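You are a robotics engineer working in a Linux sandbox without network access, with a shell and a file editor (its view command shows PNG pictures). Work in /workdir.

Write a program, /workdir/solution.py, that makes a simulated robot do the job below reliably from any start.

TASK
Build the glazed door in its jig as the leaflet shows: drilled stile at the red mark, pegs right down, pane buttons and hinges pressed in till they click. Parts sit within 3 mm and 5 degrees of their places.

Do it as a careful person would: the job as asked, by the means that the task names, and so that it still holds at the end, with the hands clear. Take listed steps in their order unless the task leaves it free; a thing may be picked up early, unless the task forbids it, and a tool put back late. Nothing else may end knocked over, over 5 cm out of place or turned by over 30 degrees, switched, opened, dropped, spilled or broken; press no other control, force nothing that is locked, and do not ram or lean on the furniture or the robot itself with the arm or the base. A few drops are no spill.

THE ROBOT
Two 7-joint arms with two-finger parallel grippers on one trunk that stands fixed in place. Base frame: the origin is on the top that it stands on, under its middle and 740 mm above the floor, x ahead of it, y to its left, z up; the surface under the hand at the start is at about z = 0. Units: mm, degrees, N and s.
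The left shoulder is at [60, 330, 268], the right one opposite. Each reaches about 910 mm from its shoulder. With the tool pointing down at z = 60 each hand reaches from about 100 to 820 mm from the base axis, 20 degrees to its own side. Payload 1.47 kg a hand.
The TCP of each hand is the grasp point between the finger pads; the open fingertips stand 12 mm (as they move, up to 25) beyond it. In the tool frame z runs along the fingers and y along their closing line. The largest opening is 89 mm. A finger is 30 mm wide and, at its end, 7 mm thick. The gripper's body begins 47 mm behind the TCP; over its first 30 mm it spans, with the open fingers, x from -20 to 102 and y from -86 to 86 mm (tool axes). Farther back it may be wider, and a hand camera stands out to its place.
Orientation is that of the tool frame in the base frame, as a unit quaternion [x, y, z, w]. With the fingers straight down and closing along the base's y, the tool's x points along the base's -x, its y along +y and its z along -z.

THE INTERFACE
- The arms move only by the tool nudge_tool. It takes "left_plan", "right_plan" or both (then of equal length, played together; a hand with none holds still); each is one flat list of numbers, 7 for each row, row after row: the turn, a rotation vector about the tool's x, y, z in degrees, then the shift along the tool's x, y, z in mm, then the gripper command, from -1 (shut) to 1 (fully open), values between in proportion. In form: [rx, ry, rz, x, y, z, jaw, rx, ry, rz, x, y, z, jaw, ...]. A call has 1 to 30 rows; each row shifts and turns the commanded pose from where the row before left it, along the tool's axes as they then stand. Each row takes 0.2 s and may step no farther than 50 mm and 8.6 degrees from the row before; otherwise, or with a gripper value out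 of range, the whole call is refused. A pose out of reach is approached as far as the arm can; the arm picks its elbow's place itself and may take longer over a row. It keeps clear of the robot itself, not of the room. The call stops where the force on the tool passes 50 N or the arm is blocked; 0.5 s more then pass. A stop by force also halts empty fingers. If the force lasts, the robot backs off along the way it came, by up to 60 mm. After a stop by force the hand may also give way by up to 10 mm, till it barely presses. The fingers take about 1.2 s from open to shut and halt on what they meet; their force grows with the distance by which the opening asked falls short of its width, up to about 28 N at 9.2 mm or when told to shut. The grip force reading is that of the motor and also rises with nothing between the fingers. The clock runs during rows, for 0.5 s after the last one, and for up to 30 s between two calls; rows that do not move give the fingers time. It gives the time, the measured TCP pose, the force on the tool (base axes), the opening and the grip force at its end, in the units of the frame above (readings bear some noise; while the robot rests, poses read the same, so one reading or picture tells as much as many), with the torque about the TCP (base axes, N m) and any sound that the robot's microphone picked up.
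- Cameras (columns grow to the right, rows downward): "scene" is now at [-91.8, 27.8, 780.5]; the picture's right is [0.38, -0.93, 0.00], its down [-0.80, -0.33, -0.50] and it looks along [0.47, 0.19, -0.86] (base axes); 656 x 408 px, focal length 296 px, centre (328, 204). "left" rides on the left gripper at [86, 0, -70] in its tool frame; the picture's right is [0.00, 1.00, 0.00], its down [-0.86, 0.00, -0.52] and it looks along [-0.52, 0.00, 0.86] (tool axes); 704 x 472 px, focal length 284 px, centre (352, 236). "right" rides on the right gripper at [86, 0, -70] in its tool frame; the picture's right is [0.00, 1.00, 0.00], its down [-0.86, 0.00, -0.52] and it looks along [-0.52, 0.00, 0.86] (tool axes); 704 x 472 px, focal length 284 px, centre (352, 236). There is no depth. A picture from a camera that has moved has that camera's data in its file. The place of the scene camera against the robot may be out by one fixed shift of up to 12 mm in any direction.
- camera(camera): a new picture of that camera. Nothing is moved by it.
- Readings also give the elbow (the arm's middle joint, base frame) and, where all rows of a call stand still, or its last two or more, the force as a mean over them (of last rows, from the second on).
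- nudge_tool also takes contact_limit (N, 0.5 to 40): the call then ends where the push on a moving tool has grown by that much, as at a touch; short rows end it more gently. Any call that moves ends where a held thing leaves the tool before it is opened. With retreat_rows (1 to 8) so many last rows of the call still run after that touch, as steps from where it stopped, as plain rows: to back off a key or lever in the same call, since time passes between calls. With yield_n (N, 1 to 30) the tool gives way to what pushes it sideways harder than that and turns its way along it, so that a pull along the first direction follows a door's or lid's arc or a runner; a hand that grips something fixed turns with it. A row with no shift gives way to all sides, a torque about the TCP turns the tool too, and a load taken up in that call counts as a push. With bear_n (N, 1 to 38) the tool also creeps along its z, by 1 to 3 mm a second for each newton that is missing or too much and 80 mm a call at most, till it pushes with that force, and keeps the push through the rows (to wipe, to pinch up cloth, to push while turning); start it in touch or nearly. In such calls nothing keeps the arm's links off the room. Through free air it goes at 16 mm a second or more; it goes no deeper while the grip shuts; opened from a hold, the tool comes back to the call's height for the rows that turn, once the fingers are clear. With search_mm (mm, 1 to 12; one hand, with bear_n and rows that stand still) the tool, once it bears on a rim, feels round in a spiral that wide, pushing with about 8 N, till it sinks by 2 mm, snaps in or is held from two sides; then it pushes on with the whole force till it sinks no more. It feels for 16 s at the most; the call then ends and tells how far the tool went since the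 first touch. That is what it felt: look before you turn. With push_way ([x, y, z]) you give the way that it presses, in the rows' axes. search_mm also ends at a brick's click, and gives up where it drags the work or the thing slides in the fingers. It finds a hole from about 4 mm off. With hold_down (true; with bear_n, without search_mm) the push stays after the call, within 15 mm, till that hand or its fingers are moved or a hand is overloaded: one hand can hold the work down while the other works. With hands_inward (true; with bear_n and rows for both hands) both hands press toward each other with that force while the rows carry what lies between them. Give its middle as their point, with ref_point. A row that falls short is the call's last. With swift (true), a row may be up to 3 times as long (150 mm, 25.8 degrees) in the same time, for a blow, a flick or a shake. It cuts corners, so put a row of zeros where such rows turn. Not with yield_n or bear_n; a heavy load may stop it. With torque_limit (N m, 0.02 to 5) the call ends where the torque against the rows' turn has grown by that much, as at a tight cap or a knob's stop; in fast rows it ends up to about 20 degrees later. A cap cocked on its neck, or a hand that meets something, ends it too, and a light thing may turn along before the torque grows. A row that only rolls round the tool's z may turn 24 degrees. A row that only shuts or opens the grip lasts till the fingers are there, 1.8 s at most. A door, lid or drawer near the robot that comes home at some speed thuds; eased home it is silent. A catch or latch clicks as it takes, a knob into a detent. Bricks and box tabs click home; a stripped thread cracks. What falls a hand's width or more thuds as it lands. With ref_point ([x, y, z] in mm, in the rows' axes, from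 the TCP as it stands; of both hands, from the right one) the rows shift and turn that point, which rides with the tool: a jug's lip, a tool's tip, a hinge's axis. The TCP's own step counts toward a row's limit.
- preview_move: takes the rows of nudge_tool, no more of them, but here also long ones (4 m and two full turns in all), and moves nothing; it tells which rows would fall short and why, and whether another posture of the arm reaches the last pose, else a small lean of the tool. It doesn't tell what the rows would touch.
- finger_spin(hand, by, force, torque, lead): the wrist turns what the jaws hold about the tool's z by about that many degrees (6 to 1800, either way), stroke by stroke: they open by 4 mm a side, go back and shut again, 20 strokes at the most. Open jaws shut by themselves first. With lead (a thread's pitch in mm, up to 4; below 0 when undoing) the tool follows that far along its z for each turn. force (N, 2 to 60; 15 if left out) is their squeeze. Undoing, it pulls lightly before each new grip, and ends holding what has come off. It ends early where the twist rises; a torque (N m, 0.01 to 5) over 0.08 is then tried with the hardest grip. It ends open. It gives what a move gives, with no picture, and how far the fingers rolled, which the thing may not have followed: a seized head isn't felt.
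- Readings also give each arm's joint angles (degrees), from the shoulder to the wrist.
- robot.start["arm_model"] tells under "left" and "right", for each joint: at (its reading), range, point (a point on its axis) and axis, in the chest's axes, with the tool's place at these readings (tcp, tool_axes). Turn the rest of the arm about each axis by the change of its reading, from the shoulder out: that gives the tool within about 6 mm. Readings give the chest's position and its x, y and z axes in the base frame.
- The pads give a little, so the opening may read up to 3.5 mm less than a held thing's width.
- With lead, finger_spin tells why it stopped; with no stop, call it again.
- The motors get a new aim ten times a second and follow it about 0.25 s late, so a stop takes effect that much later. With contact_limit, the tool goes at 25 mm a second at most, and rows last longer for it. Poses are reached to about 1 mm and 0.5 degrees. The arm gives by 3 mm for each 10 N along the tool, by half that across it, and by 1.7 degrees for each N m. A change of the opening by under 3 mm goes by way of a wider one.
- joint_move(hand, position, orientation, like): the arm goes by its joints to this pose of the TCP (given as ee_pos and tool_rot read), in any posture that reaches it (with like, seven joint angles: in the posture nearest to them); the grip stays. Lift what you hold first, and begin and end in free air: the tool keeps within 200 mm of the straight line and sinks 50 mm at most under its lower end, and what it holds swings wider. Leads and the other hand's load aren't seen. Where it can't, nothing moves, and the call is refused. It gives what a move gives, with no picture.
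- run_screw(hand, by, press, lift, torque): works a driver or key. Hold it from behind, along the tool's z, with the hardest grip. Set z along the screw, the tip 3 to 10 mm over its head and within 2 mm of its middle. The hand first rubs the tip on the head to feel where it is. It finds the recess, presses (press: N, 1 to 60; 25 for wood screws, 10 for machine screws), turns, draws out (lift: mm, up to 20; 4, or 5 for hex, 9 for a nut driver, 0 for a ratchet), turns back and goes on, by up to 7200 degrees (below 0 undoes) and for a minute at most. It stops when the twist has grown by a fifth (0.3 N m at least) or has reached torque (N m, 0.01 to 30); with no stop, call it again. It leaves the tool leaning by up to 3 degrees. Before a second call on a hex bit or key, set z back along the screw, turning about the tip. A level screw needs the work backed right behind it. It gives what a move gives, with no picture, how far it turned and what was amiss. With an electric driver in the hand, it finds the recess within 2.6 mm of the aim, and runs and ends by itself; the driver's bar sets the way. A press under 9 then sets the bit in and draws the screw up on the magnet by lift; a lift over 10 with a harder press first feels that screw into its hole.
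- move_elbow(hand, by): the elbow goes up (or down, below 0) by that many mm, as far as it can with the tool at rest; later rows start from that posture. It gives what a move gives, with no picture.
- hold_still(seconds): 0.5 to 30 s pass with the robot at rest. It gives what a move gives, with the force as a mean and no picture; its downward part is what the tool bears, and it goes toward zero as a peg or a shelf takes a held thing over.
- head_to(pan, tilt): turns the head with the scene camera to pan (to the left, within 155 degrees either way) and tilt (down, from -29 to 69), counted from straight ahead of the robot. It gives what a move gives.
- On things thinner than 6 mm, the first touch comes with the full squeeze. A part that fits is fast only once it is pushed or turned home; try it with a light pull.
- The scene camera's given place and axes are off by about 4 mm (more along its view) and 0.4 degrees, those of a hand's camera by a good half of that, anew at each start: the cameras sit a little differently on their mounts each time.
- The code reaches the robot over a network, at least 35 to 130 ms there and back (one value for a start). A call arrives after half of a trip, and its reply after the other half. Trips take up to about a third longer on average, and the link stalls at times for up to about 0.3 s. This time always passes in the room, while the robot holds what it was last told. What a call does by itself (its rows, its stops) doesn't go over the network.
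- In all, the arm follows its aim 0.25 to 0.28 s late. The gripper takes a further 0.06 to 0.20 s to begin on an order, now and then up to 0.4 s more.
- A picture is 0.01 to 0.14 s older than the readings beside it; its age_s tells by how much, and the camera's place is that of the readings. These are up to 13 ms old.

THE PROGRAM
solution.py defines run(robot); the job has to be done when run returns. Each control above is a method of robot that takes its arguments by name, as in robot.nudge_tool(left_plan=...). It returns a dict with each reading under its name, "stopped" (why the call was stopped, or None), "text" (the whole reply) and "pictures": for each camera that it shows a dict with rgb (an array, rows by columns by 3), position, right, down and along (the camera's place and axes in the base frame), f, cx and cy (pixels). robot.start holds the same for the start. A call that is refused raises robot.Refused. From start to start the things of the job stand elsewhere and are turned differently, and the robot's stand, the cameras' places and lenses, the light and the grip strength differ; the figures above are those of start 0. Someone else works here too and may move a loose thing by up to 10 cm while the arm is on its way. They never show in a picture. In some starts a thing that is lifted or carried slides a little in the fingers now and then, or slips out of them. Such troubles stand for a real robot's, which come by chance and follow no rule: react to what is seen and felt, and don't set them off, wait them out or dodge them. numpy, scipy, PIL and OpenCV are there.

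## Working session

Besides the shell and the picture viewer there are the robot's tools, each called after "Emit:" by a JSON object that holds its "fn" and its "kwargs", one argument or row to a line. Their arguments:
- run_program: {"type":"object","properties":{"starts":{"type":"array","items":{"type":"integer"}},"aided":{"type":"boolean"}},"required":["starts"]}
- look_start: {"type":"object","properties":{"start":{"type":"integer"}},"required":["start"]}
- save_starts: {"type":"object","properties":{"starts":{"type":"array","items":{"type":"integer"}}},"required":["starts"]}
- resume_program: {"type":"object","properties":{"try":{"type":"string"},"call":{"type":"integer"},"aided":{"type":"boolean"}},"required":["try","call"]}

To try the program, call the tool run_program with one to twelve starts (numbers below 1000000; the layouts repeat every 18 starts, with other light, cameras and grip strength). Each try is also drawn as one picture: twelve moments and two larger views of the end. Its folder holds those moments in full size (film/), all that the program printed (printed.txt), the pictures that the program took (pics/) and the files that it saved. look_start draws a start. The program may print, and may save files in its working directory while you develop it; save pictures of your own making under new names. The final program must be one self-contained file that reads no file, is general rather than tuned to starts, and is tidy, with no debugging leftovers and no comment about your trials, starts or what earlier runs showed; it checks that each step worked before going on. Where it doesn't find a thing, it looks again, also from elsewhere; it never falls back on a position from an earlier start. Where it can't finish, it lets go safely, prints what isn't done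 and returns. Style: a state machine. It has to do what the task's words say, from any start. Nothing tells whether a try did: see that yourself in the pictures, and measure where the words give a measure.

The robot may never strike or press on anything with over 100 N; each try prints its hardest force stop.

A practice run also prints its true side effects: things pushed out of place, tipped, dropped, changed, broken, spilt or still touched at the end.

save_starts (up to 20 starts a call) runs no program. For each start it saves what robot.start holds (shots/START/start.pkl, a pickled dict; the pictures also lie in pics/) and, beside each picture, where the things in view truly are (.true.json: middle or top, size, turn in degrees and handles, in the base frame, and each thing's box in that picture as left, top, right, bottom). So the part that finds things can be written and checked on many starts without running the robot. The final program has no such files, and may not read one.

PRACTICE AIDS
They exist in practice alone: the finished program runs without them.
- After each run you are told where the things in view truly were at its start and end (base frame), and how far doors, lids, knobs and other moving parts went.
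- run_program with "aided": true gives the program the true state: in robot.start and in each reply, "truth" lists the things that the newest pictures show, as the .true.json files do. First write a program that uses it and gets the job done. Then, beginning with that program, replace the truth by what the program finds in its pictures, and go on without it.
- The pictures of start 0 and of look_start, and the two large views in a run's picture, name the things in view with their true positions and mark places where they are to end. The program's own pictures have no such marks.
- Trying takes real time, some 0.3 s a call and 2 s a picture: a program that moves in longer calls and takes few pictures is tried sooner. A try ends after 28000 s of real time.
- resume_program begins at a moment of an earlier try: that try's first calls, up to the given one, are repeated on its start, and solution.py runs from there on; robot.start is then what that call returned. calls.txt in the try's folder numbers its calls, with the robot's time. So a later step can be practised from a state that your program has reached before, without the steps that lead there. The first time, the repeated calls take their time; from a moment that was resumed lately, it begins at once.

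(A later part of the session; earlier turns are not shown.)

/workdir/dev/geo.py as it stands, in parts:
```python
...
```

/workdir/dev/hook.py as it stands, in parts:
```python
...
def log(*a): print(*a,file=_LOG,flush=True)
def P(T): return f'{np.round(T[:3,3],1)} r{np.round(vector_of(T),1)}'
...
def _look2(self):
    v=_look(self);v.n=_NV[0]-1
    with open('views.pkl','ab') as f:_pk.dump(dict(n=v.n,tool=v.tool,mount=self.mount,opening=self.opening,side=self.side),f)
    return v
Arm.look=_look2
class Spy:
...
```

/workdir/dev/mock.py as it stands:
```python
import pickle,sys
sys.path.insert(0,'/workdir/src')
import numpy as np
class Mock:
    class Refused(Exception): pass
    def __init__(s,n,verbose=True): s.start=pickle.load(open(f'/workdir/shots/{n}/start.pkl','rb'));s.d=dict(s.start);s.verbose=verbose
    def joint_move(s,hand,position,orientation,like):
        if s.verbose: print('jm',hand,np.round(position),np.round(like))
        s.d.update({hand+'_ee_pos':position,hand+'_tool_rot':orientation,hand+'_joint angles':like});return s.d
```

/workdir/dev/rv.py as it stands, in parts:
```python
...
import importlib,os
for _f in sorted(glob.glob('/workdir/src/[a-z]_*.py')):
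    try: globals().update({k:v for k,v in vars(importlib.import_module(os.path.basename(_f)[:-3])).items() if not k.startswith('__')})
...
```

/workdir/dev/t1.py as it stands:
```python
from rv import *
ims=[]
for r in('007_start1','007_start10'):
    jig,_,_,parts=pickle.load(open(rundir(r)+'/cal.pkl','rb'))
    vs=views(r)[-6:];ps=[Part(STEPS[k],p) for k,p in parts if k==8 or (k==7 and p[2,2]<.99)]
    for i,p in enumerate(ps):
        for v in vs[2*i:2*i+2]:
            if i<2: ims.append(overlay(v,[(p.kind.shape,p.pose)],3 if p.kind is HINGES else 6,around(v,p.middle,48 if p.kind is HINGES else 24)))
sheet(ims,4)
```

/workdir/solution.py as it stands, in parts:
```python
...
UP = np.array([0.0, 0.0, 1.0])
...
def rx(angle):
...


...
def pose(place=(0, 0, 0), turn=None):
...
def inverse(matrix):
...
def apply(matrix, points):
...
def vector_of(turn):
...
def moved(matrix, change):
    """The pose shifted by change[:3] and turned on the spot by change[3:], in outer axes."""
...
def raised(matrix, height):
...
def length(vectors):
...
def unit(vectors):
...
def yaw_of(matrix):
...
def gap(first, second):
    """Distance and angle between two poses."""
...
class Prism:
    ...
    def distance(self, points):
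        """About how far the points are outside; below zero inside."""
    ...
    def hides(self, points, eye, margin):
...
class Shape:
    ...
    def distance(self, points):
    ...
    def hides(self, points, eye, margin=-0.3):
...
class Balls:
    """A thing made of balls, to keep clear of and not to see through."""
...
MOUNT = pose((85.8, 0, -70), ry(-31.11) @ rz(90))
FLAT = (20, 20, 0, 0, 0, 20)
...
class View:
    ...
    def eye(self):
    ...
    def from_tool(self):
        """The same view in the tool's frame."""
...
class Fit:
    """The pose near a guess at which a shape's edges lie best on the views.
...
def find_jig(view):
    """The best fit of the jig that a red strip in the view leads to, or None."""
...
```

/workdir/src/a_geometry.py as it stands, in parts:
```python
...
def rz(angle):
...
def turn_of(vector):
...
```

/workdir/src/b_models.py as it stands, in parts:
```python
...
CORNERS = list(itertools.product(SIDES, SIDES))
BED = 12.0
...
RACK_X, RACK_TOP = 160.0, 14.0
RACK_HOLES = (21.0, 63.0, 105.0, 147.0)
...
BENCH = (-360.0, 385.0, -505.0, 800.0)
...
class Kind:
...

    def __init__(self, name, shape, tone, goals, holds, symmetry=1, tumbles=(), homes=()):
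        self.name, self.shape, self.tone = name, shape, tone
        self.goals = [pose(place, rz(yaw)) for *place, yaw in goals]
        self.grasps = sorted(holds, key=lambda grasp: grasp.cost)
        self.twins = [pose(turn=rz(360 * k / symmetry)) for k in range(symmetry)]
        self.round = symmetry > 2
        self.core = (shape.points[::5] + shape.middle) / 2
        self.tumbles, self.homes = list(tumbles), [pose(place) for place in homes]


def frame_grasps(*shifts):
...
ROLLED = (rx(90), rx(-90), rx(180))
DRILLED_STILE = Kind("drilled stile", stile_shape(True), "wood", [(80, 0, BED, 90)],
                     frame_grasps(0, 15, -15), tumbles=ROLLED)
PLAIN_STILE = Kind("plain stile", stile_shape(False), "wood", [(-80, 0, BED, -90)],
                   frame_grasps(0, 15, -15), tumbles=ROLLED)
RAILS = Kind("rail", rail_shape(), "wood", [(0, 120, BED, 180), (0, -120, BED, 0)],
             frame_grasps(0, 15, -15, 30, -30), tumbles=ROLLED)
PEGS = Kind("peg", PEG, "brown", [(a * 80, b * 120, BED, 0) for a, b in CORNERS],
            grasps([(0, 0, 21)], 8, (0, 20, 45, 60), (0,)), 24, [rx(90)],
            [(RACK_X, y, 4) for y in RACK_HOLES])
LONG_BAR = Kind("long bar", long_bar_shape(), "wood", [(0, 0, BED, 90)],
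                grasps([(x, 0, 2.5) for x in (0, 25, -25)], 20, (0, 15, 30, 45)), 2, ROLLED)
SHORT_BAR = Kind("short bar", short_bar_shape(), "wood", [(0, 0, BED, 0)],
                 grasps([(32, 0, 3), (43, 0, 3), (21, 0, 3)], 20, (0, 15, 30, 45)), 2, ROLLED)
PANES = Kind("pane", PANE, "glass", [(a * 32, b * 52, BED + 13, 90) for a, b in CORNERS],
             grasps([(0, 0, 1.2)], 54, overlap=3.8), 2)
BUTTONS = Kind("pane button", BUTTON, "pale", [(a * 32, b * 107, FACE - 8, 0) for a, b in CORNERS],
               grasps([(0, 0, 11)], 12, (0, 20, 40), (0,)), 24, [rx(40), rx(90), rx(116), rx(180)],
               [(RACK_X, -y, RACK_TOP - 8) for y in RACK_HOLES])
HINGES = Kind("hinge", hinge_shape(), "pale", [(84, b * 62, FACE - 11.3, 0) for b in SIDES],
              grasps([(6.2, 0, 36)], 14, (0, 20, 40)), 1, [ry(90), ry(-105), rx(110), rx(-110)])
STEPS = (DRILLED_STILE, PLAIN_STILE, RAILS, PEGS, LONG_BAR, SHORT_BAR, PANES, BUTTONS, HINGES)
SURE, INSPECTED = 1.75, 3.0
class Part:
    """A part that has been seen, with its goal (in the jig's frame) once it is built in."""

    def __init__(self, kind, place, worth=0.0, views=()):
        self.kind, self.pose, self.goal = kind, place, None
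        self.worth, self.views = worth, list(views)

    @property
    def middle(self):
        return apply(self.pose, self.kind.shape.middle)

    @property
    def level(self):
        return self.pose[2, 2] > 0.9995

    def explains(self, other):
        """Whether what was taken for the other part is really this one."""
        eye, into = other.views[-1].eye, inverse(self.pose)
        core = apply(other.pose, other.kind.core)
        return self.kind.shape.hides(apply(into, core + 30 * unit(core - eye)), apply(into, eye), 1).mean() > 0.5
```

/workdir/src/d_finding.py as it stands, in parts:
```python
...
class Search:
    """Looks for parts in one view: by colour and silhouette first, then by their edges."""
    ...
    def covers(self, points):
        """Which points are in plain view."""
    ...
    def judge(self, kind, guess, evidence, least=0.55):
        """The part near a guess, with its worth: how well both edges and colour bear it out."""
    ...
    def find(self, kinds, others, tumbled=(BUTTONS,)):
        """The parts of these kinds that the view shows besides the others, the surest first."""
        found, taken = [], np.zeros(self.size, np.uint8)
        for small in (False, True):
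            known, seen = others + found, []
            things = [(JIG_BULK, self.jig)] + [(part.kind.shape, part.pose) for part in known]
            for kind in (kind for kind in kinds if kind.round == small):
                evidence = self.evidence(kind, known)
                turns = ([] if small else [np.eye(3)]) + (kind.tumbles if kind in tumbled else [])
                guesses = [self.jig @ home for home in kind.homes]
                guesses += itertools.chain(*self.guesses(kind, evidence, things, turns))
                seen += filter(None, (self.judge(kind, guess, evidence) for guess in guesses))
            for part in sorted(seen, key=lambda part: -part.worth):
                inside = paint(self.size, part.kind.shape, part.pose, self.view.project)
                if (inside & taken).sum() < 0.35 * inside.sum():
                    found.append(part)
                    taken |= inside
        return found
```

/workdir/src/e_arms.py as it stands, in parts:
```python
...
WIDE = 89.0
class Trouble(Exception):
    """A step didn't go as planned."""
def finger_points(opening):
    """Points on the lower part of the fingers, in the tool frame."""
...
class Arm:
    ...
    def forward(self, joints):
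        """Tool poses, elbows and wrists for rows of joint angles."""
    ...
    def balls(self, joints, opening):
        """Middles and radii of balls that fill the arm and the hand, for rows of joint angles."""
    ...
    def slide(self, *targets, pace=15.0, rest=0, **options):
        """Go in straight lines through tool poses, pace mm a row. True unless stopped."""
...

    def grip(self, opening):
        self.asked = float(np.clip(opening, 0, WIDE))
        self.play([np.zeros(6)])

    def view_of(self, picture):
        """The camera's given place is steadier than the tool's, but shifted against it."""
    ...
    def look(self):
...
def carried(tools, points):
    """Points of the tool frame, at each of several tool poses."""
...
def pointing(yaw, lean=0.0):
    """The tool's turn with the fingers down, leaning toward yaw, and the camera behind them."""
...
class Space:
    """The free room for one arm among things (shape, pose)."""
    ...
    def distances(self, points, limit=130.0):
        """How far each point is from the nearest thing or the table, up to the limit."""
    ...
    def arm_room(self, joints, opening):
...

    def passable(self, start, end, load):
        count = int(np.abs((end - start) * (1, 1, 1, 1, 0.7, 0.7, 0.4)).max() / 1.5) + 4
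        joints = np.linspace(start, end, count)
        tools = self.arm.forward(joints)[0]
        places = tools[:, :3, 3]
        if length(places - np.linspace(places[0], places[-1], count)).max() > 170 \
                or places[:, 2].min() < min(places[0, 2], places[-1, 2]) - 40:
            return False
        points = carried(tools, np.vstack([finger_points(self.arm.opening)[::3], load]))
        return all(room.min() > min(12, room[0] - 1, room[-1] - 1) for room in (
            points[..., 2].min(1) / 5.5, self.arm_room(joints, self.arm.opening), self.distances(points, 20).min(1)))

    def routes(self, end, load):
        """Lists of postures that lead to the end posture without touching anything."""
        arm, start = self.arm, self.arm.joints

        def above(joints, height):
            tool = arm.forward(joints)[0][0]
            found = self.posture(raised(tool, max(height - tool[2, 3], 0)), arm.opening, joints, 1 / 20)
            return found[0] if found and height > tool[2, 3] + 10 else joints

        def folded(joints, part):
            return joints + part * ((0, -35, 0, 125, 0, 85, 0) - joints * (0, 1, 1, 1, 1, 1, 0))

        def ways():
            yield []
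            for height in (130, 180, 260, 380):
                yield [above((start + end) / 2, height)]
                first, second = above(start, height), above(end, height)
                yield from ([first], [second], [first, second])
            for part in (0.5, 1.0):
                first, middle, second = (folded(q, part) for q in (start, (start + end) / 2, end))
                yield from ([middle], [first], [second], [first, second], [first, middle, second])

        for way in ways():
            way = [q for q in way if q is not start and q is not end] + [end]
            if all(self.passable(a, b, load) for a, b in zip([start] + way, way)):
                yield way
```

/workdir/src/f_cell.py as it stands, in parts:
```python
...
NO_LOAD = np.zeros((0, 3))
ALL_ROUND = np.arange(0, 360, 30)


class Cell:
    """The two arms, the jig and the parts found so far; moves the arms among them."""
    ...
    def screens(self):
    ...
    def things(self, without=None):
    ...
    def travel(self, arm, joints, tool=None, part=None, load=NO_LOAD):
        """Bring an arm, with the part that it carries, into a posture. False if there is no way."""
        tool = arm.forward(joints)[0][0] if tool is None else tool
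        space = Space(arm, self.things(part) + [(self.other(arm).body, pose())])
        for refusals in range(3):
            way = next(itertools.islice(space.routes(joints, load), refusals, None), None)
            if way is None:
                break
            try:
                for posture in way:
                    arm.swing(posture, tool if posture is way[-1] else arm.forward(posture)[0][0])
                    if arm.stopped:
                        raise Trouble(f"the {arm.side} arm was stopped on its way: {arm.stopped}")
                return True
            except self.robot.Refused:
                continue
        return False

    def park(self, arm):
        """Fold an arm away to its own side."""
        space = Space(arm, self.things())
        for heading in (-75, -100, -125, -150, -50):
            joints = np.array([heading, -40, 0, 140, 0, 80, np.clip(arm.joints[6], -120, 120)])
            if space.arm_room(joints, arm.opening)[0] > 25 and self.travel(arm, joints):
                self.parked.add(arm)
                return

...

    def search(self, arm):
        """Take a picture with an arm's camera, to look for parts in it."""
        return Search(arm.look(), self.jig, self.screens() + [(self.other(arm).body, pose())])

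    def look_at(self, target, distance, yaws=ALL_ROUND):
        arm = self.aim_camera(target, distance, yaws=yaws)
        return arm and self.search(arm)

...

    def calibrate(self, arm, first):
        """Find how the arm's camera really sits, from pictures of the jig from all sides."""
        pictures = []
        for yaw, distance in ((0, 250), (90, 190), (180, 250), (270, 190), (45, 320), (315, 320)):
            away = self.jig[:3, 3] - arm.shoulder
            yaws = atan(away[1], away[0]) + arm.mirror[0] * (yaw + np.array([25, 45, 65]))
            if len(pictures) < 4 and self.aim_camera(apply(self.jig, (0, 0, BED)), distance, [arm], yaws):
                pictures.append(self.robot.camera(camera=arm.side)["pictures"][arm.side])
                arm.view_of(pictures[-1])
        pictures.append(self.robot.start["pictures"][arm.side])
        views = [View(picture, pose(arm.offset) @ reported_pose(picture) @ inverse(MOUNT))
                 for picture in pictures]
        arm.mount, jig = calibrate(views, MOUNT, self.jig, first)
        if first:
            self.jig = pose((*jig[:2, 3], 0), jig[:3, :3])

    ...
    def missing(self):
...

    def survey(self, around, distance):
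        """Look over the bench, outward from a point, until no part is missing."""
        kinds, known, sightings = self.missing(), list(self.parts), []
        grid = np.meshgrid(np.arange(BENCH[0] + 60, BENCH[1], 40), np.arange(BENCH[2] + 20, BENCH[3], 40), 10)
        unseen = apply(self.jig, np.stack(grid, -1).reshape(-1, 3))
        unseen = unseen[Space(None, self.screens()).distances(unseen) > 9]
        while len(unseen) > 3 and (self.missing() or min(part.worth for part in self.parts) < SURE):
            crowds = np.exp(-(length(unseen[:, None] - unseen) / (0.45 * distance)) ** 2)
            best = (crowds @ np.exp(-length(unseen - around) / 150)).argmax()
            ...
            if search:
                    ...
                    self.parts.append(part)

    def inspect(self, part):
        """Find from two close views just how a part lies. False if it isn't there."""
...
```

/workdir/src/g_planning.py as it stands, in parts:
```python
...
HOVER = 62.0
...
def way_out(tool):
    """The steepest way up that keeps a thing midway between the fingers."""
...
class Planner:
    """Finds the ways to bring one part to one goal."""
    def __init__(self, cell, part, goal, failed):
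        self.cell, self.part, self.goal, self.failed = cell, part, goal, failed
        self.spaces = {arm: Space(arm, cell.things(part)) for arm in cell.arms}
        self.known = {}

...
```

View /workdir/view/v.png

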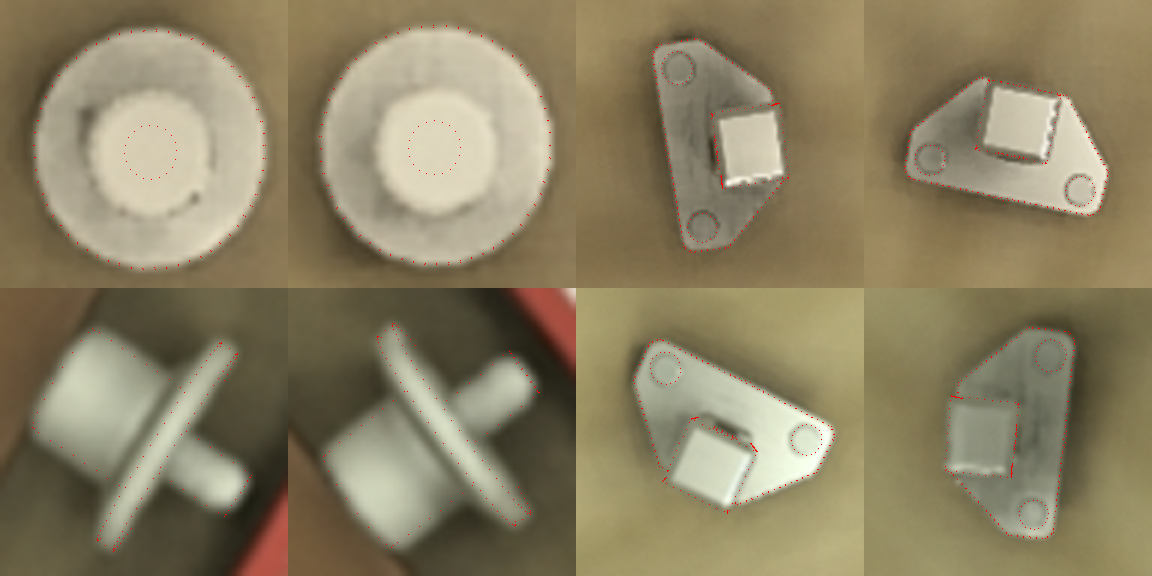

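```bash
cd /workdir && cat > dev/ed.py <<'E'
def sub(f,*pairs):
    p='/workdir/src/'+f;t=open(p).read()
    for a,b in zip(pairs[::2],pairs[1::2]):
        assert t.count(a)==1,(f,t.count(a),a)
        t=t.replace(a,b)
    open(p,'w').write(t)
def between(f,a,b,new):
    p='/workdir/src/'+f;t=open(p).read();i=t.index(a);j=t.index(b,i+1) if b else len(t)
    open(p,'w').write(t[:i]+new+t[j:])
E
cd dev; python3 - <<'E'
from ed import *
sub('d_finding.py',"turns = ([] if small else [np.eye(3)]) + (kind.tumbles if kind in tumbled else [])","turns = [np.eye(3)] + (kind.tumbles if kind in tumbled else [])",
"""                guesses = [self.jig @ home for home in kind.homes]
                guesses += itertools.chain(*self.guesses(kind, evidence, things, turns))
                seen += filter(None, (self.judge(kind, guess, evidence) for guess in guesses))
""","""                for home in (self.jig @ home for home in kind.homes):
                    part = self.judge(kind, home, evidence)
                    if part and gap(part.pose, home)[0] < 3:
                        seen.append(Part(kind, home, part.worth + 0.5, part.views))
                guesses = itertools.chain(*self.guesses(kind, evidence, things, turns))
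                seen += filter(None, (self.judge(kind, guess, evidence) for guess in guesses))
""")
between('e_arms.py',"    def passable(","    def routes(",'''    def rooms(self, joints, load):
        """For rows of joint angles: the room under what the hand carries, round it and round the arm."""
        points = carried(self.arm.forward(joints)[0], np.vstack([finger_points(self.arm.opening)[::3], load]))
        return np.c_[points[..., 2].min(1) / 5.5, self.distances(points, 20).min(1),
                     self.arm_room(joints, self.arm.opening)]

    def passable(self, start, end, load, needed):
        count = int(np.abs((end - start) * (1, 1, 1, 1, 0.7, 0.7, 0.4)).max() / 1.5) + 4
        joints = np.linspace(start, end, count)
        places = self.arm.forward(joints)[0][:, :3, 3]
        return length(places - np.linspace(places[0], places[-1], count)).max() < 170 \\
            and places[:, 2].min() > min(places[0, 2], places[-1, 2]) - 40 \\
            and (self.rooms(joints, load) > needed).all()

''')
sub('e_arms.py',"""        for way in ways():
""","""        needed = np.minimum(self.rooms(np.array([start, end]), load).min(0) - 1, 12)
        for way in ways():
""","self.passable(a, b, load)","self.passable(a, b, load, needed)",
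"""    @property
    def body(self):
        middles, radii = self.balls(self.joints, self.opening)
        return Balls(np.vstack([middles[0], self.pose[:3, 3]]), np.r_[radii, 55])
""","""    def body(self, joints, margin):
        \"\"\"The arm in a posture, as a thing (shape, pose).\"\"\"
        middles, radii = self.balls(joints, self.opening)
        tip = self.forward(joints)[0][:, :3, 3]
        return Balls(np.vstack([middles[0], tip]), np.r_[radii, 55] + margin), pose()
""")
between('f_cell.py',"    def park(","    def search(",'''    def rest_of(self, arm):
        """The posture in which an arm is folded away to its own side."""
        roll = np.clip(arm.joints[6], -120, 120)
        postures = np.array([[heading, -38, 0, 138, 0, 80, roll] for heading in (-100, -125, -150, -75)])
        return postures[np.minimum(Space(arm, self.screens()).arm_room(postures, WIDE), 60).argmax()]

    def park(self, arm):
        if arm not in self.parked and self.travel(arm, self.rest_of(arm)):
            self.parked.add(arm)

    def take_turn(self, arm):
        self.park(self.other(arm))
        self.parked.discard(arm)

    def space(self, arm, without=None):
        """The room that an arm has while the other one is parked."""
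        other = self.other(arm)
        return Space(arm, self.things(without) + [other.body(self.rest_of(other), 45)])

    # ----- looking

    def viewpoints(self, arm, target, distance, yaws, leans):
        """Postures, cheapest first, from which the hand camera has the target above the fingers."""
        space, found = self.space(arm), []
        sight = apply(MOUNT, distance * unit(np.array([0, -0.25, 1])))
        for yaw, lean in itertools.product(yaws, leans):
            tool = pose(target, pointing(yaw, lean)) @ pose(-sight)
            posture = space.posture(tool, WIDE)
            if posture and space.distances(apply(tool, finger_points(WIDE)), 20).min() > 15 and not any(
                    shape.hides(apply(inverse(place), [target + 10 * UP]), (inverse(place) @ tool @ MOUNT)[:3, 3])
                    for shape, place in self.screens()):
                found.append((posture[1] + abs(lean - leans[0]) / 40, posture[0]))
        return sorted(found, key=lambda entry: entry[0])

    def aim_camera(self, target, distance, arms=None, yaws=ALL_ROUND, leans=STEEP):
        """Point one of the hand cameras at the target; gives that arm, or None."""
        choices = [(cost + 0.6 * (arm in self.parked), arm, joints) for arm in arms or self.arms
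                   for cost, joints in self.viewpoints(arm, target, distance, yaws, leans)[:3]]
        for _, arm, joints in sorted(choices, key=lambda choice: choice[0]):
            self.take_turn(arm)
            if self.travel(arm, joints):
                return arm
        return None

''')
sub('f_cell.py',"[(self.other(arm).body, pose())])\n        for refusals","[other.body(other.joints, 25)])\n        for refusals",
"        space = Space(arm, self.things(part)","        other = self.other(arm)\n        space = Space(arm, self.things(part)",
"""        return Search(arm.look(), self.jig, self.screens() + [(self.other(arm).body, pose())])""","""        other = self.other(arm)
        return Search(arm.look(), self.jig, self.screens() + [other.body(other.joints, 0)])""",
"ALL_ROUND = np.arange(0, 360, 30)\n","ALL_ROUND = np.arange(0, 360, 30)\nSTEEP, SLANTING = (-15, 0, 15, 30), (12, 25, 0, 40)\n")
between('f_cell.py',"    def look_at(","    def calibrate(",'''    def look_at(self, target, distance, yaws=ALL_ROUND, leans=STEEP):
        arm = self.aim_camera(target, distance, None, yaws, leans)
        return arm and self.search(arm)

    def look_twice(self, target, distance):
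        """Up to two searches of the same spot, from well apart."""
        first = self.look_at(target, distance, leans=SLANTING)
        second = first and self.look_at(
            target, distance, yaw_of(first.view.tool) + np.arange(-100, 101, 20), SLANTING)
        return [search for search in (first, second or self.look_at(target, distance)) if search]

''')
between('f_cell.py',"    def survey(","    def inspect(",'''    def survey(self, around, distance, tumbled):
        """Look over the bench, outward from a point, until no part is missing."""
        kinds, known, sightings = self.missing(), list(self.parts), []
        grid = np.meshgrid(np.arange(BENCH[0] + 60, BENCH[1], 40), np.arange(BENCH[2] + 20, BENCH[3], 40), 10)
        unseen = apply(self.jig, np.stack(grid, -1).reshape(-1, 3))
        unseen = unseen[Space(None, self.screens()).distances(unseen) > 9]
        while len(unseen) > 3 and self.missing():
            crowds = np.exp(-(length(unseen[:, None] - unseen) / (0.45 * distance)) ** 2)
            best = (crowds @ np.exp(-length(unseen - around) / 200)).argmax()
            search, done = self.look_at(unseen[best], distance), crowds[best] > 0.8
            if search:
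                sightings += search.find(kinds, known, tumbled)
                done |= (crowds[best] > 0.05) & np.all(
                    [search.covers(unseen + (a * 25, b * 25, 0)) for a, b in CORNERS], 0)
            unseen = unseen[~done]
            self.adopt(known, sightings, len(unseen) <= 3)

    def adopt(self, known, sightings, last):
        """Take the surest sightings for the parts; once all seem there, inspect the doubtful ones."""
        while True:
            self.parts = list(known)
            for part in sorted(sightings, key=lambda part: -part.worth):
                if part.kind in self.missing() and not any(new.explains(part) for new in self.parts[len(known):]):
                    self.parts.append(part)
            doubtful = [part for part in self.parts if part.worth < SURE]
            if not doubtful or (self.missing() and not last):
                return
            if not self.inspect(doubtful[0]):
                sightings.remove(doubtful[0])

''')
sub('g_planning.py',"Space(arm, cell.things(part)) for","cell.space(arm, part) for")
sub('e_arms.py','''    def grip(self, opening):''','''    def corrected(self, target, view):
        """The aim that makes up for what the arm fell short by when it took the view."""
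        return target @ inverse(view.tool) @ self.aim

    def grip(self, opening):''')
E
cat > ../src/h_job.py <<'E'
from g_planning import *
# --------------------------------------------------------------------------- the job

IN_HAND = (4, 0.4, 2, 0.4, 4, 0.4)


class Job:
    """The state machine: each state is a method that returns the next one."""

    def __init__(self, robot):
        self.cell = Cell(robot)
        self.plan, self.held, self.failed = None, None, []

    def set_up(self):
        cell = self.cell
        fits = [find_jig(arm.view_of(cell.robot.start["pictures"][arm.side])) for arm in cell.arms]
        best = max(filter(None, fits), key=lambda fit: fit.score * fit.share)
        cell.jig = raised(best.pose, -best.pose[2, 3])
        near, far = sorted(cell.arms, key=lambda arm: length(arm.shoulder - cell.jig[:3, 3]))
        cell.calibrate(near, True)
        cell.calibrate(far, False)
        cell.survey(apply(cell.jig, (100, 0, 0)), 380, [BUTTONS])
        return self.choose

    def open_goals(self):
        filled = [id(part.goal) for part in self.cell.parts]
        return [(kind, goal) for kind in STEPS for goal in kind.goals if id(goal) not in filled]

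    def choose(self):
        cell = self.cell
        if not self.open_goals():
            return self.finish
        kind, goal = self.open_goals()[0]
        loose = [part for part in cell.parts if part.kind is kind and part.goal is None]
        part = min(loose, key=lambda part: gap(part.pose, cell.jig @ goal)[0] + 1000 * (not part.level))
        if part.worth < INSPECTED and not part.level:
            cell.inspect(part)
        self.plan = Planner(cell, part, goal, self.failed).best()
        if self.plan is None:
            raise Trouble(f"no grasp for the {kind.name}")
        return self.approach

    def sight_part(self):
        """Look at the part that is about to be picked up; gives the view and the tool's pose for it."""
        plan, part = self.plan, self.plan.part
        search = self.cell.search(plan.arm)
        evidence = search.evidence(part.kind, [other for other in self.cell.parts if other is not part])
        seen = search.judge(part.kind, part.pose, evidence, 0.3)
        if seen is None:
            raise Trouble(f"the {part.kind.name} isn't where it was")
        log('sight', P(inverse(part.pose) @ seen.pose), '%.2f' % seen.worth)
        part.pose = pose(seen.pose[:3, 3], part.pose[:3, :3]) if part.kind.round and part.level else seen.pose
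        return search.view, part.pose @ inverse(self.held)

    def approach(self):
        plan, arm = self.plan, self.plan.arm
        plan.part.pose, self.held = plan.pick.place, inverse(plan.pick.tool) @ plan.pick.place
        self.cell.take_turn(arm)
        if not self.cell.travel(arm, plan.pick.joints, plan.pick.hover):
            raise Trouble("no way to the part")
        arm.grip(plan.pick.opening)
        view, tool = self.sight_part()
        arm.slide(arm.corrected(pose(24 * way_out(tool)) @ tool, view), pace=10, rest=2)
        return self.pick

    def pick(self):
        plan, arm = self.plan, self.plan.arm
        view, tool = self.sight_part()
        if not arm.slide(arm.corrected(tool, view), pace=5, contact_limit=5):
            raise Trouble("the fingers met something")
        arm.grip(plan.grasp.width - 10)
        arm.slide(raised(arm.aim, 12), raised(arm.aim, HOVER), pace=8, rest=1)
        return self.carry

    def sight_held(self):
        """Look at how the part sits in the fingers; gives the view."""
        plan, arm = self.plan, self.plan.arm
        if not plan.grasp.width - 4.5 < arm.opening < plan.grasp.width + 1.5:
            raise Trouble(f"the {plan.part.kind.name} isn't in the fingers")
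        view = arm.look()
        fit = Fit(plan.part.kind.shape, self.held, [view.from_tool()], IN_HAND, (6, 3, 2, 1), floor=-np.inf)
        log('held', P(fit.pose @ inverse(self.held)), '%.2f %.2f' % (fit.score, fit.share))
        self.held = fit.pose
        plan.part.pose = view.tool @ self.held
        dbg(view, [plan.part])
        return view

    def carry(self):
        plan = self.plan
        self.sight_held()
        load = apply(self.held, plan.part.kind.shape.points[::6])
        if not self.cell.travel(plan.arm, plan.put.joints, plan.put.hover, plan.part, load):
            raise Trouble("no way to the door")
        return self.line_up

    def seat_of(self, view):
        """Where the held part has to go, allowing for how the parts that take it really lie."""
        plan, cell = self.plan, self.cell
        hosts = [part for part in cell.parts if part.goal is not None and part.kind.tone == "wood"]
        if plan.goal is None or not len(plan.part.kind.anchors):
            return plan.put.place
        anchors, shifts = apply(plan.put.place, plan.part.kind.anchors), []
        for anchor in anchors:
            host = min(hosts, key=lambda part: part.kind.shape.distance(apply(inverse(part.pose), [anchor]))[0])
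            fit = Fit(host.kind.shape, host.pose, [view], (1, 1, 0, 0, 0, 0.4), (2, 1), cell.things(host), BED + 1)
            host.pose = fit.pose
            shifts.append(apply(host.pose @ inverse(host.nominal), anchor) - anchor)
            log('   host', host.kind.name, shifts[-1], '%.2f %.2f' % (fit.score, fit.share))
        arms = (anchors - anchors.mean(0)) * (1, 1, 0)
        turn = np.degrees(np.cross(arms, shifts)[:, 2].sum() / max((arms ** 2).sum(), 1))
        return moved(plan.put.place, np.r_[np.mean(shifts, 0)[:2], 0, 0, 0, turn])

    def line_up(self):
        plan, arm = self.plan, self.plan.arm
        space, points = self.cell.space(arm, plan.part), apply(plan.put.place, plan.part.kind.shape.points)
        entry = next(height for height in range(3, 60) if space.distances(points + height * UP, 5).min() > 3)
        for height in (entry + 12, entry):
            view = self.sight_held()
            self.seat = self.seat_of(view)
            arm.slide(arm.corrected(raised(self.seat @ inverse(self.held), height), view), pace=6, rest=2)
        return self.insert

    def insert(self):
        plan, arm, kind = self.plan, self.plan.arm, self.plan.part.kind
        view = self.sight_held()
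        self.seat = self.seat_of(view)
        tool = raised(self.seat @ inverse(self.held), plan.grasp.overlap)
        log('off', tool[:3, 3] - view.tool[:3, 3], vector_of(tool @ inverse(view.tool)))
        arm.slide(arm.corrected(raised(tool, -3), view), pace=2.5, contact_limit=4)
        log('short', arm.pose[:3, 3] - tool[:3, 3])
        if kind.press:
            arm.slide(rest=8, bear_n=kind.press)
            log('short', arm.pose[:3, 3] - tool[:3, 3])
        if arm.pose[2, 3] - tool[2, 3] > 1.5:
            arm.slide(rest=3, bear_n=max(kind.press, 10), search_mm=2)
            log('short', arm.pose[:3, 3] - tool[:3, 3])
        arm.aim = arm.pose
        self.sight_held()
        return self.let_go

    def let_go(self):
        plan, arm, part = self.plan, self.plan.arm, self.plan.part
        arm.grip(plan.put.opening)
        arm.slide(pose(HOVER * way_out(arm.aim)) @ arm.aim, pace=12, rest=1)
        part.goal, part.nominal = plan.goal, plan.put.place
        view = arm.look()
        fit = Fit(part.kind.shape, self.seat, [view], FLAT, (3, 2, 1), self.cell.things(part), BED + 1)
        part.pose = fit.pose
        log('PLACED', part.kind.name, P(inverse(plan.put.place) @ fit.pose), '%.2f %.2f' % (fit.score, fit.share))
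        dbg(view, [part])
        return self.choose

    def finish(self):
        for arm in self.cell.arms:
            self.cell.park(arm)


def run(robot):
    job = Job(robot)
    state = job.set_up
    while state:
        state = state()
E
python3 - <<'E'
from ed import *
sub('b_models.py',"symmetry=1, tumbles=(), homes=()):\n        self.name, self.shape, self.tone = name, shape, tone","symmetry=1, tumbles=(), homes=(), anchors=(), press=0):\n        self.name, self.shape, self.tone, self.anchors, self.press = name, shape, tone, anchors, press",
"frame_grasps(0, 15, -15, 30, -30), tumbles=ROLLED)","frame_grasps(0, 15, -15, 30, -30), tumbles=ROLLED, anchors=[(80, 0, 5), (-80, 0, 5)])",
"[(RACK_X, y, 4) for y in RACK_HOLES])","[(RACK_X, y, 4) for y in RACK_HOLES], [(0, 0, 14)], 12)",
"(0, 25, -25)], 20, (0, 15, 30, 45)), 2, ROLLED)","(0, 25, -25)], 20, (0, 15, 30, 45)), 2, ROLLED,\n                anchors=[(104, 0, 8), (-104, 0, 8)])",
"(21, 0, 3)], 20, (0, 15, 30, 45)), 2, ROLLED)","(21, 0, 3)], 20, (0, 15, 30, 45)), 2, ROLLED,\n                 anchors=[(64, 0, 8), (0, 0, 5), (-64, 0, 8)])",
"overlap=3.8), 2)","overlap=3.8), 2,\n             anchors=[(47, 0, -3), (-47, 0, -3), (0, 27, -3), (0, -27, -3)])",
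"RACK_TOP - 8) for y in RACK_HOLES])","RACK_TOP - 8) for y in RACK_HOLES], [(0, 0, 4)], 20)",
"rx(110), rx(-110)])","rx(110), rx(-110)],\n              anchors=[(0, 0, 4)], press=25)")
E
cat > x3.py <<'E'
import os as _os
def dbg(view,parts):
    with open('dbg.pkl','ab') as f:_pk.dump((view.n,[(STEPS.index(p.kind),p.pose) for p in parts]),f)
def _dump(job):
    c=job.cell
    ps=[(STEPS.index(p.kind),p.pose,None if p.goal is None else [id(g) for g in p.kind.goals].index(id(p.goal)),p.worth,getattr(p,'nominal',None)) for p in c.parts]
    _pk.dump((c.jig,[(a.mount,a.offsets,a.table,a.asked,a in c.parked) for a in c.arms],ps,{k:v for k,v in c.robot.start.items()}if not _os.path.exists('first.pkl') else None),open(f'state{_NC[0]}.pkl' if _os.path.exists('first.pkl') else 'first.pkl','wb'))
RESUME=None
#RESUME#
def run(robot):
    robot=Spy(robot)
    if RESUME:
        d,n=RESUME;_NC[0]=n;first=_pk.load(open(d+'/first.pkl','rb'))[3]
        now=robot.hold_still(seconds=.5);robot.start={**first,**{k:v for k,v in now.items() if k!='pictures'}}
    job=Job(robot);c=job.cell;state=job.set_up
    if RESUME:
        c.jig,arms,ps,_=_pk.load(open(f'{d}/state{n}.pkl','rb'));state=job.choose
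        for a,(a.mount,a.offsets,a.table,a.asked,pk) in zip(c.arms,arms):
            if pk: c.parked.add(a)
        for k,p,g,w,nom in ps:
            q=Part(STEPS[k],p,w);q.goal=None if g is None else q.kind.goals[g];q.nominal=nom;c.parts.append(q)
    def wrap_(f):
        def g(self):
            if f.__name__=='choose':
                if not _os.path.exists('first.pkl'): _dump(self)
                _dump(self)
            p=self.plan
            log('STATE',f.__name__,_NC[0],*([p.part.kind.name,p.arm.side,p.grasp.spot,p.grasp.lean,'cost %.1f'%p.cost,'stage' if p.goal is None else ''] if f.__name__=='approach' else []))
            try: return f(self)
            except Trouble as e: log('TROUBLE',e);raise
        g.__name__=f.__name__;return g
    for n in 'choose approach pick carry line_up insert let_go finish check press recover find_parts review'.split():
        if hasattr(Job,n): setattr(Job,n,wrap_(getattr(Job,n)))
    state=getattr(job,state.__name__)
    if hasattr(job,'work'): return job.work(state)
    try:
        while state: state=state()
    except Trouble as e: print('TROUBLE',e)
E
cat > build.py <<'E'
import glob,re,sys
# build.py -> final solution.py ; build.py dev [RUN CALL] -> dev build (hook.py + x3.py), optionally resuming from runs/RUN/stateCALL.pkl
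out=''
for f in sorted(glob.glob('/workdir/src/[a-z]_*.py')):
    t=re.sub(r'^from [a-z]_\w+ import \*\n','',open(f).read(),flags=re.M).strip('\n')
    out+=t+'\n\n\n'
a=sys.argv[1:]
if not a: out=re.sub(r'^ *(log|dbg)\(.*\n','',out,flags=re.M)
for f in (['hook.py','x3.py'] if a[:1]==['dev'] else a): out+=open('/workdir/dev/'+f).read()+'\n'
if a[:1]==['dev'] and len(a)>1: out=out.replace('#RESUME#',f'RESUME=("/workdir/runs/{a[1]}",{a[2]})')
open('/workdir/solution.py','w').write(out.rstrip('\n')+'\n')
compile(out,'solution.py','exec')
E
python3 t1.py >/dev/null; python3 build.py dev
```

```text
(no output)
```

Emit:
{"fn": "run_program", "kwargs": {
  "starts": [10]
}}

```text
start 10: the program ran to its end; ended at 228 s after 101 calls; force stops 0; side effects: none; picture: runs/008_start10/film.png
truly, at the start (base frame, mm): drilled hinge stile middle [318.0, 213.0, 9.0], turned -3.0 degrees; plain stile middle [288.0, 298.0, 9.0], turned 2.0 degrees; door rail middle [319.0, 377.0, 9.0], turned 0.0 degrees; door rail middle [397.0, 541.0, 9.0], turned -108.0 degrees; long glazing bar middle [400.0, -313.0, 9.0], turned -89.0 degrees; short glazing bar middle [532.0, -311.0, 9.0], turned 81.0 degrees; corner peg middle [490.0, 157.0, 21.0], turned -90.0 degrees; frosted pane middle [239.0, -245.0, 16.0], turned -94.0 degrees; corner peg middle [490.0, 115.0, 21.0], turned -90.0 degrees; frosted pane middle [239.0, -362.0, 16.0], turned -87.0 degrees; corner peg middle [490.0, 73.0, 21.0], turned -90.0 degrees; frosted pane middle [327.0, -244.0, 16.0], turned -96.0 degrees; corner peg middle [490.0, 31.0, 21.0], turned -90.0 degrees; frosted pane middle [327.0, -379.0, 16.0], turned -93.0 degrees; pane button middle [465.0, -11.0, 12.0], turned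 85.0 degrees; pane button middle [490.0, -53.0, 17.0], turned -90.0 degrees
truly, at the end (base frame, mm): drilled hinge stile middle [407.0, 10.0, 21.0], turned -90.0 degrees; plain stile middle [288.0, 298.0, 9.0], turned 2.0 degrees; long glazing bar middle [400.0, -313.0, 9.0], turned -89.0 degrees; short glazing bar middle [532.0, -311.0, 9.0], turned 81.0 degrees; frosted pane middle [239.0, -245.0, 16.0], turned -94.0 degrees; frosted pane middle [239.0, -362.0, 16.0], turned -87.0 degrees; corner peg middle [490.0, 73.0, 21.0], turned -90.0 degrees; frosted pane middle [327.0, -244.0, 16.0], turned -96.0 degrees; corner peg middle [490.0, 31.0, 21.0], turned -90.0 degrees; frosted pane middle [327.0, -379.0, 16.0], turned -93.0 degrees; pane button middle [465.0, -11.0, 12.0], turned 85.0 degrees; pane button middle [490.0, -53.0, 17.0], turned -90.0 degrees; pane button middle [490.0, -95.0, 17.0], turned -90.0 degrees; cup hinge middle [545.0, 392.0, 31.0], turned -96.0 degrees
TROUBLE no way to the part
```

```bash
cd /workdir; cat > dev/lg.sh <<'E'
#!/bin/bash
# lg.sh RUN FROMPATTERN N [width] : compact log from first match
awk -v p="$2" '$0~p{f=1} f' /workdir/runs/$1/log.txt | grep -v " pic " | tr -s ' ' | sed -E 's/\[ /[/g; s/ \]/]/g; s/, / /g; s/ t[0-9.]+ r[0-9]+//; s/stops so far[^|]*\|?//; s/\(the readings are from after the stop\)//; s/; the commanded pose is now the measured one//; s/it found no way there; nothing moved//' | head -$3 | cut -c1-${4:-170}
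E
chmod +x dev/lg.sh; dev/lg.sh 008_start10 "STATE choose" 50
```

```text
STATE choose 78
STATE approach 78 drilled stile left [0. 3. 5.5] 0 cost 1.2 
 #79 joint l [484.4 389.6 316.1] F [-0.7 -0.5 -0.1] w 88.7 [-9 -15 1 120 1 69 4] 
 #80 joint l [319.6 213.0 90.8] F [0.0 -0.6 0.0] w 88.7 [23 -23 2 164 1 38 21] 
 #81 nudge l [319.5 213.8 90.6] F [0.0 0.1 -0.5] w 64.3 
sight [0.4 -0.1 0.] r[0. 0. -0.] 2.18
 #83 nudge l [317.8 212.4 52.2] F [0.5 0.9 -0.1] w 64.3 
STATE pick 83
sight [-0.1 0.2 0.] r[0. 0. -0.] 2.10
 #85 nudge l [319.4 214.4 28.4] F [0.0 -0.4 -0.5] w 64.3 {'contact_limit': 5} 
 #86 nudge l [319.5 214.4 28.6] F [0.4 -1.0 -0.3] w 45.8 
 #87 nudge l [319.5 214.1 91.9] F [-0.5 -0.3 -1.3] w 45.8 
STATE carry 87
held [-0.6 -0.1 -0.2] r[-0.1 -0.2 0.] 0.79 0.71
 #89 joint l [407.8 9.5 102.7] F [0.0 0.3 -1.0] w 45.8 [43 11 -1 126 0 43 -47] 
STATE line_up 89
held [0.1 0.1 -0.1] r[0. 0. -0.] 0.79 0.71
 #91 nudge l [408.0 10.2 70.6] F [0.8 0.6 -1.0] w 45.8 
held [0. -0. -0.1] r[0. 0. 0.] 0.80 0.70
 #93 nudge l [406.0 9.8 58.1] F [-0.5 -0.3 -1.1] w 45.8 
STATE insert 93
held [0. -0. -0.] r[-0. 0. -0.] 0.81 0.70
off [1.07 -0.23 -17.66] [-0.22 -0.04 -0.05]
 #95 nudge l [406.6 8.7 40.6] F [-0.3 -0.7 1.6] w 45.8 {'contact_limit': 4} stopped in row 9 (left hand): the force on the tool changed by as much as was asked; the comma
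short [-0.54 -0.69 0.24]
held [-0. -0. -0.1] r[-0.1 0.1 0.] 0.89 0.70
STATE let_go 96
 #97 nudge l [406.6 8.7 40.6] F [-0.3 1.0 -0.3] w 53.2 
 #98 nudge l [406.3 10.1 101.2] F [0.8 -0.4 0.0] w 53.2 
PLACED drilled stile [-0.4 0.7 0.] r[0. 0. 0.1] 0.86 0.88
STATE choose 99
STATE approach 99 plain stile right [0. 3. 5.5] 0 cost 1.5 
 #100 joint l [406.8 520.9 222.7] F [0.2 0.3 0.2] w 53.2 [-28 -14 -1 132 0 62 -47] 
 #101 joint l [9.8 612.8 301.1] F [-0.2 -0.2 0.1] w 53.2 [-96 -38 -3 138 -2 80 -46] 
TROUBLE no way to the part
```

```bash
cd /workdir/dev; sed -n 1,80p ../runs/008_start10/log.txt | grep joint | awk '{printf "%s %s %s%s%s%s ; ",$3,$5,$6,$7,$8,""}' | sed -E 's/\.[0-9]//g'; echo; python3 - <<'E'
t=open('hook.py').read()
t=t.replace("v.n=_NV[0]-1\n","v.n=_NV[0]-1\n    log('  pic err',v.tool[:3,3]-self.aim[:3,3],vector_of(v.tool@inverse(self.aim)))\n").replace("side=self.side)","side=self.side,aim=self.aim,table=self.table)")
open('hook.py','w').write(t)
E
cat > t_plan.py <<'E'
from rv import *
from mock import Mock
import json,time
from multiprocessing import Pool
JIGS={**{n:(330,110,0) for n in(0,5,6,8)},**{n:(280,60,0) for n in(1,2,3,9,11,15,17)},**{n:(330,10,0) for n in(10,12,16)},13:(330,-90,0),14:(330,-290,0),4:(474,-290,45),7:(509,-325,45)}
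HING={1:[(265,412,-81),(145,496,60)],10:[(253,521,124),(214,383,-6)],4:[(35,550,0),(239,271,90)],7:[(38,561,0),(276,352,45)],0:[(85,390,107)]}
def layout(n):
    r=Mock(n,False);c=Cell(r);x,y,a=JIGS[n];c.jig=pose((x,y,0),rz(a));th={}
    if os.path.exists(f'/workdir/dev/lay/{n}.pkl'):
        c.jig,ps=pickle.load(open(f'/workdir/dev/lay/{n}.pkl','rb'));c.parts=[Part(STEPS[k],p) for k,p in ps];return c
    for cam in['scene','left','right']:
        for t in json.load(open(f'../shots/{n}/pics/000_{cam}.true.json'))['things']: th[(t['name'],tuple(t['centre']))]=t
    K={'drilled hinge stile':DRILLED_STILE,'plain stile':PLAIN_STILE,'door rail':RAILS,'long glazing bar':LONG_BAR,'short glazing bar':SHORT_BAR,'corner peg':PEGS,'frosted pane':PANES,'pane button':BUTTONS}
    for t in th.values():
        k=K.get(t['name'])
        if k and not t['tilt']: c.parts.append(Part(k,pose(t['centre'],rz(t['yaw']+180))@pose(-k.shape.middle)))
    for x,y,a in HING.get(n,[]): c.parts.append(Part(HINGES,c.jig@pose((x,y,0),rz(a))))
    if n==10: c.parts.append(Part(BUTTONS,c.jig@pose((123.3,-20.4,12.5),turn_of((74.8,69.5,66.3)))))
    return c
def job(n):
    c=layout(n);s=f'{n}:';T0=time.time();cnt=[0];jm=c.robot.joint_move
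    def f(**k): cnt[0]+=1;return jm(**k)
    c.robot.joint_move=f
    for k in STEPS:
        s+=' '+k.name[:2].upper()
        for g in k.goals:
          for _ in range(3):
            loose=[p for p in c.parts if p.kind is k and p.goal is None]
            if not loose: break
            part=min(loose,key=lambda p:gap(p.pose,c.jig@g)[0]+1000*(not p.level))
            p=Planner(c,part,g,[]).best()
            if p is None: s+=f' NONE{part.pose[:2,3].round()}';part.pose=c.jig@g;part.goal=g;break
            a=p.arm;c.take_turn(a);s+=f' {a.side[0]}{p.cost:.1f}'+(f'/{p.grasp.lean}' if p.grasp.lean else '')+('' if p.goal is not None else 'S')
            if c.other(a) not in c.parked: s+='!PARK'
            if not c.travel(a,p.pick.joints,p.pick.hover): s+='!GO';a.joints=p.pick.joints
            a.opening=p.grasp.width;c.robot.d[a.side+'_grip_width']=a.opening
            if not c.travel(a,p.put.joints,p.put.hover,part,apply(inverse(p.pick.tool)@p.pick.place,k.shape.points[::6])): s+='!CARRY';a.joints=p.put.joints
            part.pose=p.put.place;part.goal=p.goal
            if p.goal is not None: break
    return s+f' | {cnt[0]} moves {time.time()-T0:.0f}s'
if __name__=='__main__':
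    for s in Pool(2).imap(job,[int(a) for a in sys.argv[1:]] or range(18)): print(s,flush=True)
E
OMP_NUM_THREADS=1 OPENBLAS_NUM_THREADS=1 python3 t_plan.py
```

```text
r3 r [330,-544,292] ; r5 r [9,-613,301] ; r12 l [305,-42,171] ; r15 l [272,-6,112] ; r19 l [314,62,172] ; r23 l [384,22,112] ; r26 l [395,506,227] ; r29 l [11,613,300] ; r32 r [413,-469,256] ; r36 r [304,60,171] ; r38 r [272,3,112] ; r42 r [317,-44,172] ; r45 r [386,-3,112] ; r47 r [415,-39,300] ; r57 r [376,199,300] ; r69 r [378,-316,299] ; r81 r [466,-22,299] ; r96 r [399,-539,310] ; r98 r [9,-613,301] ; r101 l [227,510,300] ; r109 l [9,613,301] ; r112 r [322,-611,306] ; r113 r [538,-273,299] ; r124 r [523,200,300] ; r138 r [95,-159,299] ; r149 r [277,-381,309] ; r151 r [10,-613,301] ; r154 l [564,570,300] ; r163 l [509,320,363] ; r165 l [509,-64,299] ; r178 l [81,165,299] ; r191 l [484,208,300] ; r204 l [335,568,304] ; r206 l [10,613,301] ; r208 r [85,-552,380] ; r209 r [124,-478,299] ; r213 r [86,-552,380] ; r214 r [10,-613,301] ; r217 l [262,425,295] ; r219 l [157,195,286] ; r228 l [326,407,294] ; r231 l [151,713,300] ; r238 l [158,455,286] ; r245 l [621,243,299] ; r261 l [170,44,286] ; r267 l [296,-230,251] ; r272 l [269,-85,348] ; r275 l [539,234,366] ; r277 l [447,665,389] ; r279 l [586,777,300] ; 
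0: DR r1.7 PL l1.5 RA l3.3 l0.9 PE l1.0 l0.5 l2.0/-20 l0.7 LO l1.5 SH r1.4 PA r1.1 r1.3 r1.2 l2.0!GO PA l0.8 HI l0.6 | 44 moves 4s
1: DR r1.2 PL r1.7 RA l4.0 l1.1 PE r1.2 r0.5 r2.0/20 r0.7 LO r1.2 SH r1.7 PA r1.4 r3.6 NONE[ 189. -320.] l1.7!GO PA l0.8 l0.8 HI l0.7 l0.4 | 54 moves 6s
2: DR r1.2 PL l1.7 RA l1.9/-15 l1.1 PE r1.2 r0.5 r2.0/20 r0.7 LO r1.1 SH r0.9 PA r1.0 r3.3 r3.7 l1.7!GO PA l0.8 l0.8 HI | 44 moves 5s
3: DR r1.4 PL r2.0!CARRY RA l2.3/-15 PE r1.2 r0.3 r2.0/20 r0.5 LO r1.1 SH r1.0 PA r1.1 r3.0 r3.7 l1.7!GO PA l0.8 HI | 41 moves 5s
4: DR r1.6!PARK PL r1.1!PARK!GO RA l0.7 r2.2!PARK!GO!CARRY PE l0.5 r1.1!PARK l0.5 r1.1!PARK LO NONE[ 782. -654.] SH r2.8/15!PARK PA r1.2S!PARK!CARRY l1.0!PARK!GO!CARRY r0.7!PARK!GO r1.4!PARK NONE[ 742. -560.] PA r0.8!PARK!CARRY r0.7!PARK!GO HI r0.6!PARK!GO l2.0S!PARK!GO r0.3!PARK!CARRY | 34 moves 10s
5: DR r1.8 PL l1.4 RA l1.7/-15 l0.6 PE l1.0 l0.7 l2.2/-20 l0.7 LO l1.3 SH r1.5 PA r0.9 r1.0 r1.0 l2.0!GO PA l0.8 l0.8 HI | 41 moves 4s
6: DR r1.6 PL l1.5 RA l0.9 l0.9 PE l1.0 l0.5 l2.0/-20 l0.7 LO l1.5 SH l1.6 PA l0.9 l0.7 l1.0 l1.4 PA l0.9 l0.8 HI | 36 moves 4s
7: DR r1.3!PARK PL r0.9!PARK!GO RA r2.2/-15!PARK r1.8!PARK PE r0.6!PARK r0.6!PARK r0.6!PARK r0.6!PARK LO r2.4/-15!PARK SH NONE[ 908. -353.] PA r1.0!PARK r1.0!PARK NONE[ 715. -659.] NONE[ 782. -602.] PA r0.9!PARK HI r0.9!PARK!GO!CARRY r0.8!PARK!GO!CARRY | 25 moves 8s
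8: DR r1.2 PL l2.1/-15 RA l0.6 l0.7 PE l1.0 l0.7 l2.2/-20 l0.7 LO l1.5 SH r1.6 PA r1.1 r1.3 l1.7!GO l1.4 PA l0.8 l0.8 HI | 41 moves 4s
9: DR r1.2 PL r1.6 RA l1.2 l1.1 PE r1.2 r0.5 r2.0/20 r0.7 LO r2.1 SH r1.0 PA r1.3 r3.4 r3.7 l1.7!GO PA l0.8 l0.8 HI | 45 moves 7s
10: DR r1.2 PL r0.9 RA l1.2 l1.2 PE l0.6 l0.6 l0.7 l0.7 LO r1.7 SH r1.0 PA r0.9 l1.5!GO r4.2 r1.0 PA r0.8 NONE[453. -10.] HI l0.8 l0.5 | 56 moves 4s
11: DR r1.6 PL r2.1 RA l1.6 l2.3/-15 PE r1.2 r0.5 r2.0/20 r0.7 LO r1.2 SH r0.9 PA r1.3 r3.4 r3.9 l1.7!GO PA l0.8 l0.8 HI | 47 moves 5s
12: DR r2.6/-15 PL r0.9 RA l2.1/-15 l0.9 PE l0.6 l0.5 l0.7 l0.6 LO r2.3 SH r1.0 PA r0.8 l1.5 r1.5 r3.5 PA r0.8 r0.8 HI | 50 moves 4s
13: DR r1.1 PL r0.9 RA r0.8 l2.5/-15 PE l0.6 l0.5 l0.6 l0.6 LO r1.6 SH r3.7 PA r1.5S l1.4 l1.0 r3.0 r1.1 PA r0.9 r0.8 HI | 47 moves 6s
14: DR l1.7 PL l1.0 RA l0.6 r1.4 PE r0.6 r0.7 l1.3 l2.1/20 LO r1.7!PARK SH r0.9!PARK PA r0.9!PARK r0.9!PARK r1.3!PARK r2.0!PARK!GO!CARRY PA r0.9!PARK r0.8!PARK HI | 49 moves 7s
15: DR r1.2 PL r1.6!CARRY RA l1.6 l1.5 PE r1.2 r0.5 r2.0/20 r0.7 LO r1.2 SH r0.9 PA r1.3 r3.3 l1.8!GO NONE[ 191. -321.] PA l0.9 l0.8 HI | 41 moves 6s
16: DR r1.1 PL r1.3 RA l2.4/-15 l1.9/-15 PE l0.5 l0.5 l0.7 l0.6 LO l1.2 SH r1.3 PA r1.0 l1.5 r4.2 r1.0 PA r0.8 r0.8 HI | 49 moves 4s
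17: DR r1.1 PL l1.9 RA l1.8/-15 l0.7 PE r1.2 r0.5 r2.0/20 r0.7 LO r1.0 SH r2.1 PA r1.4 r3.6 NONE[ 191. -321.] PA r0.8 r0.8 HI | 37 moves 6s
```

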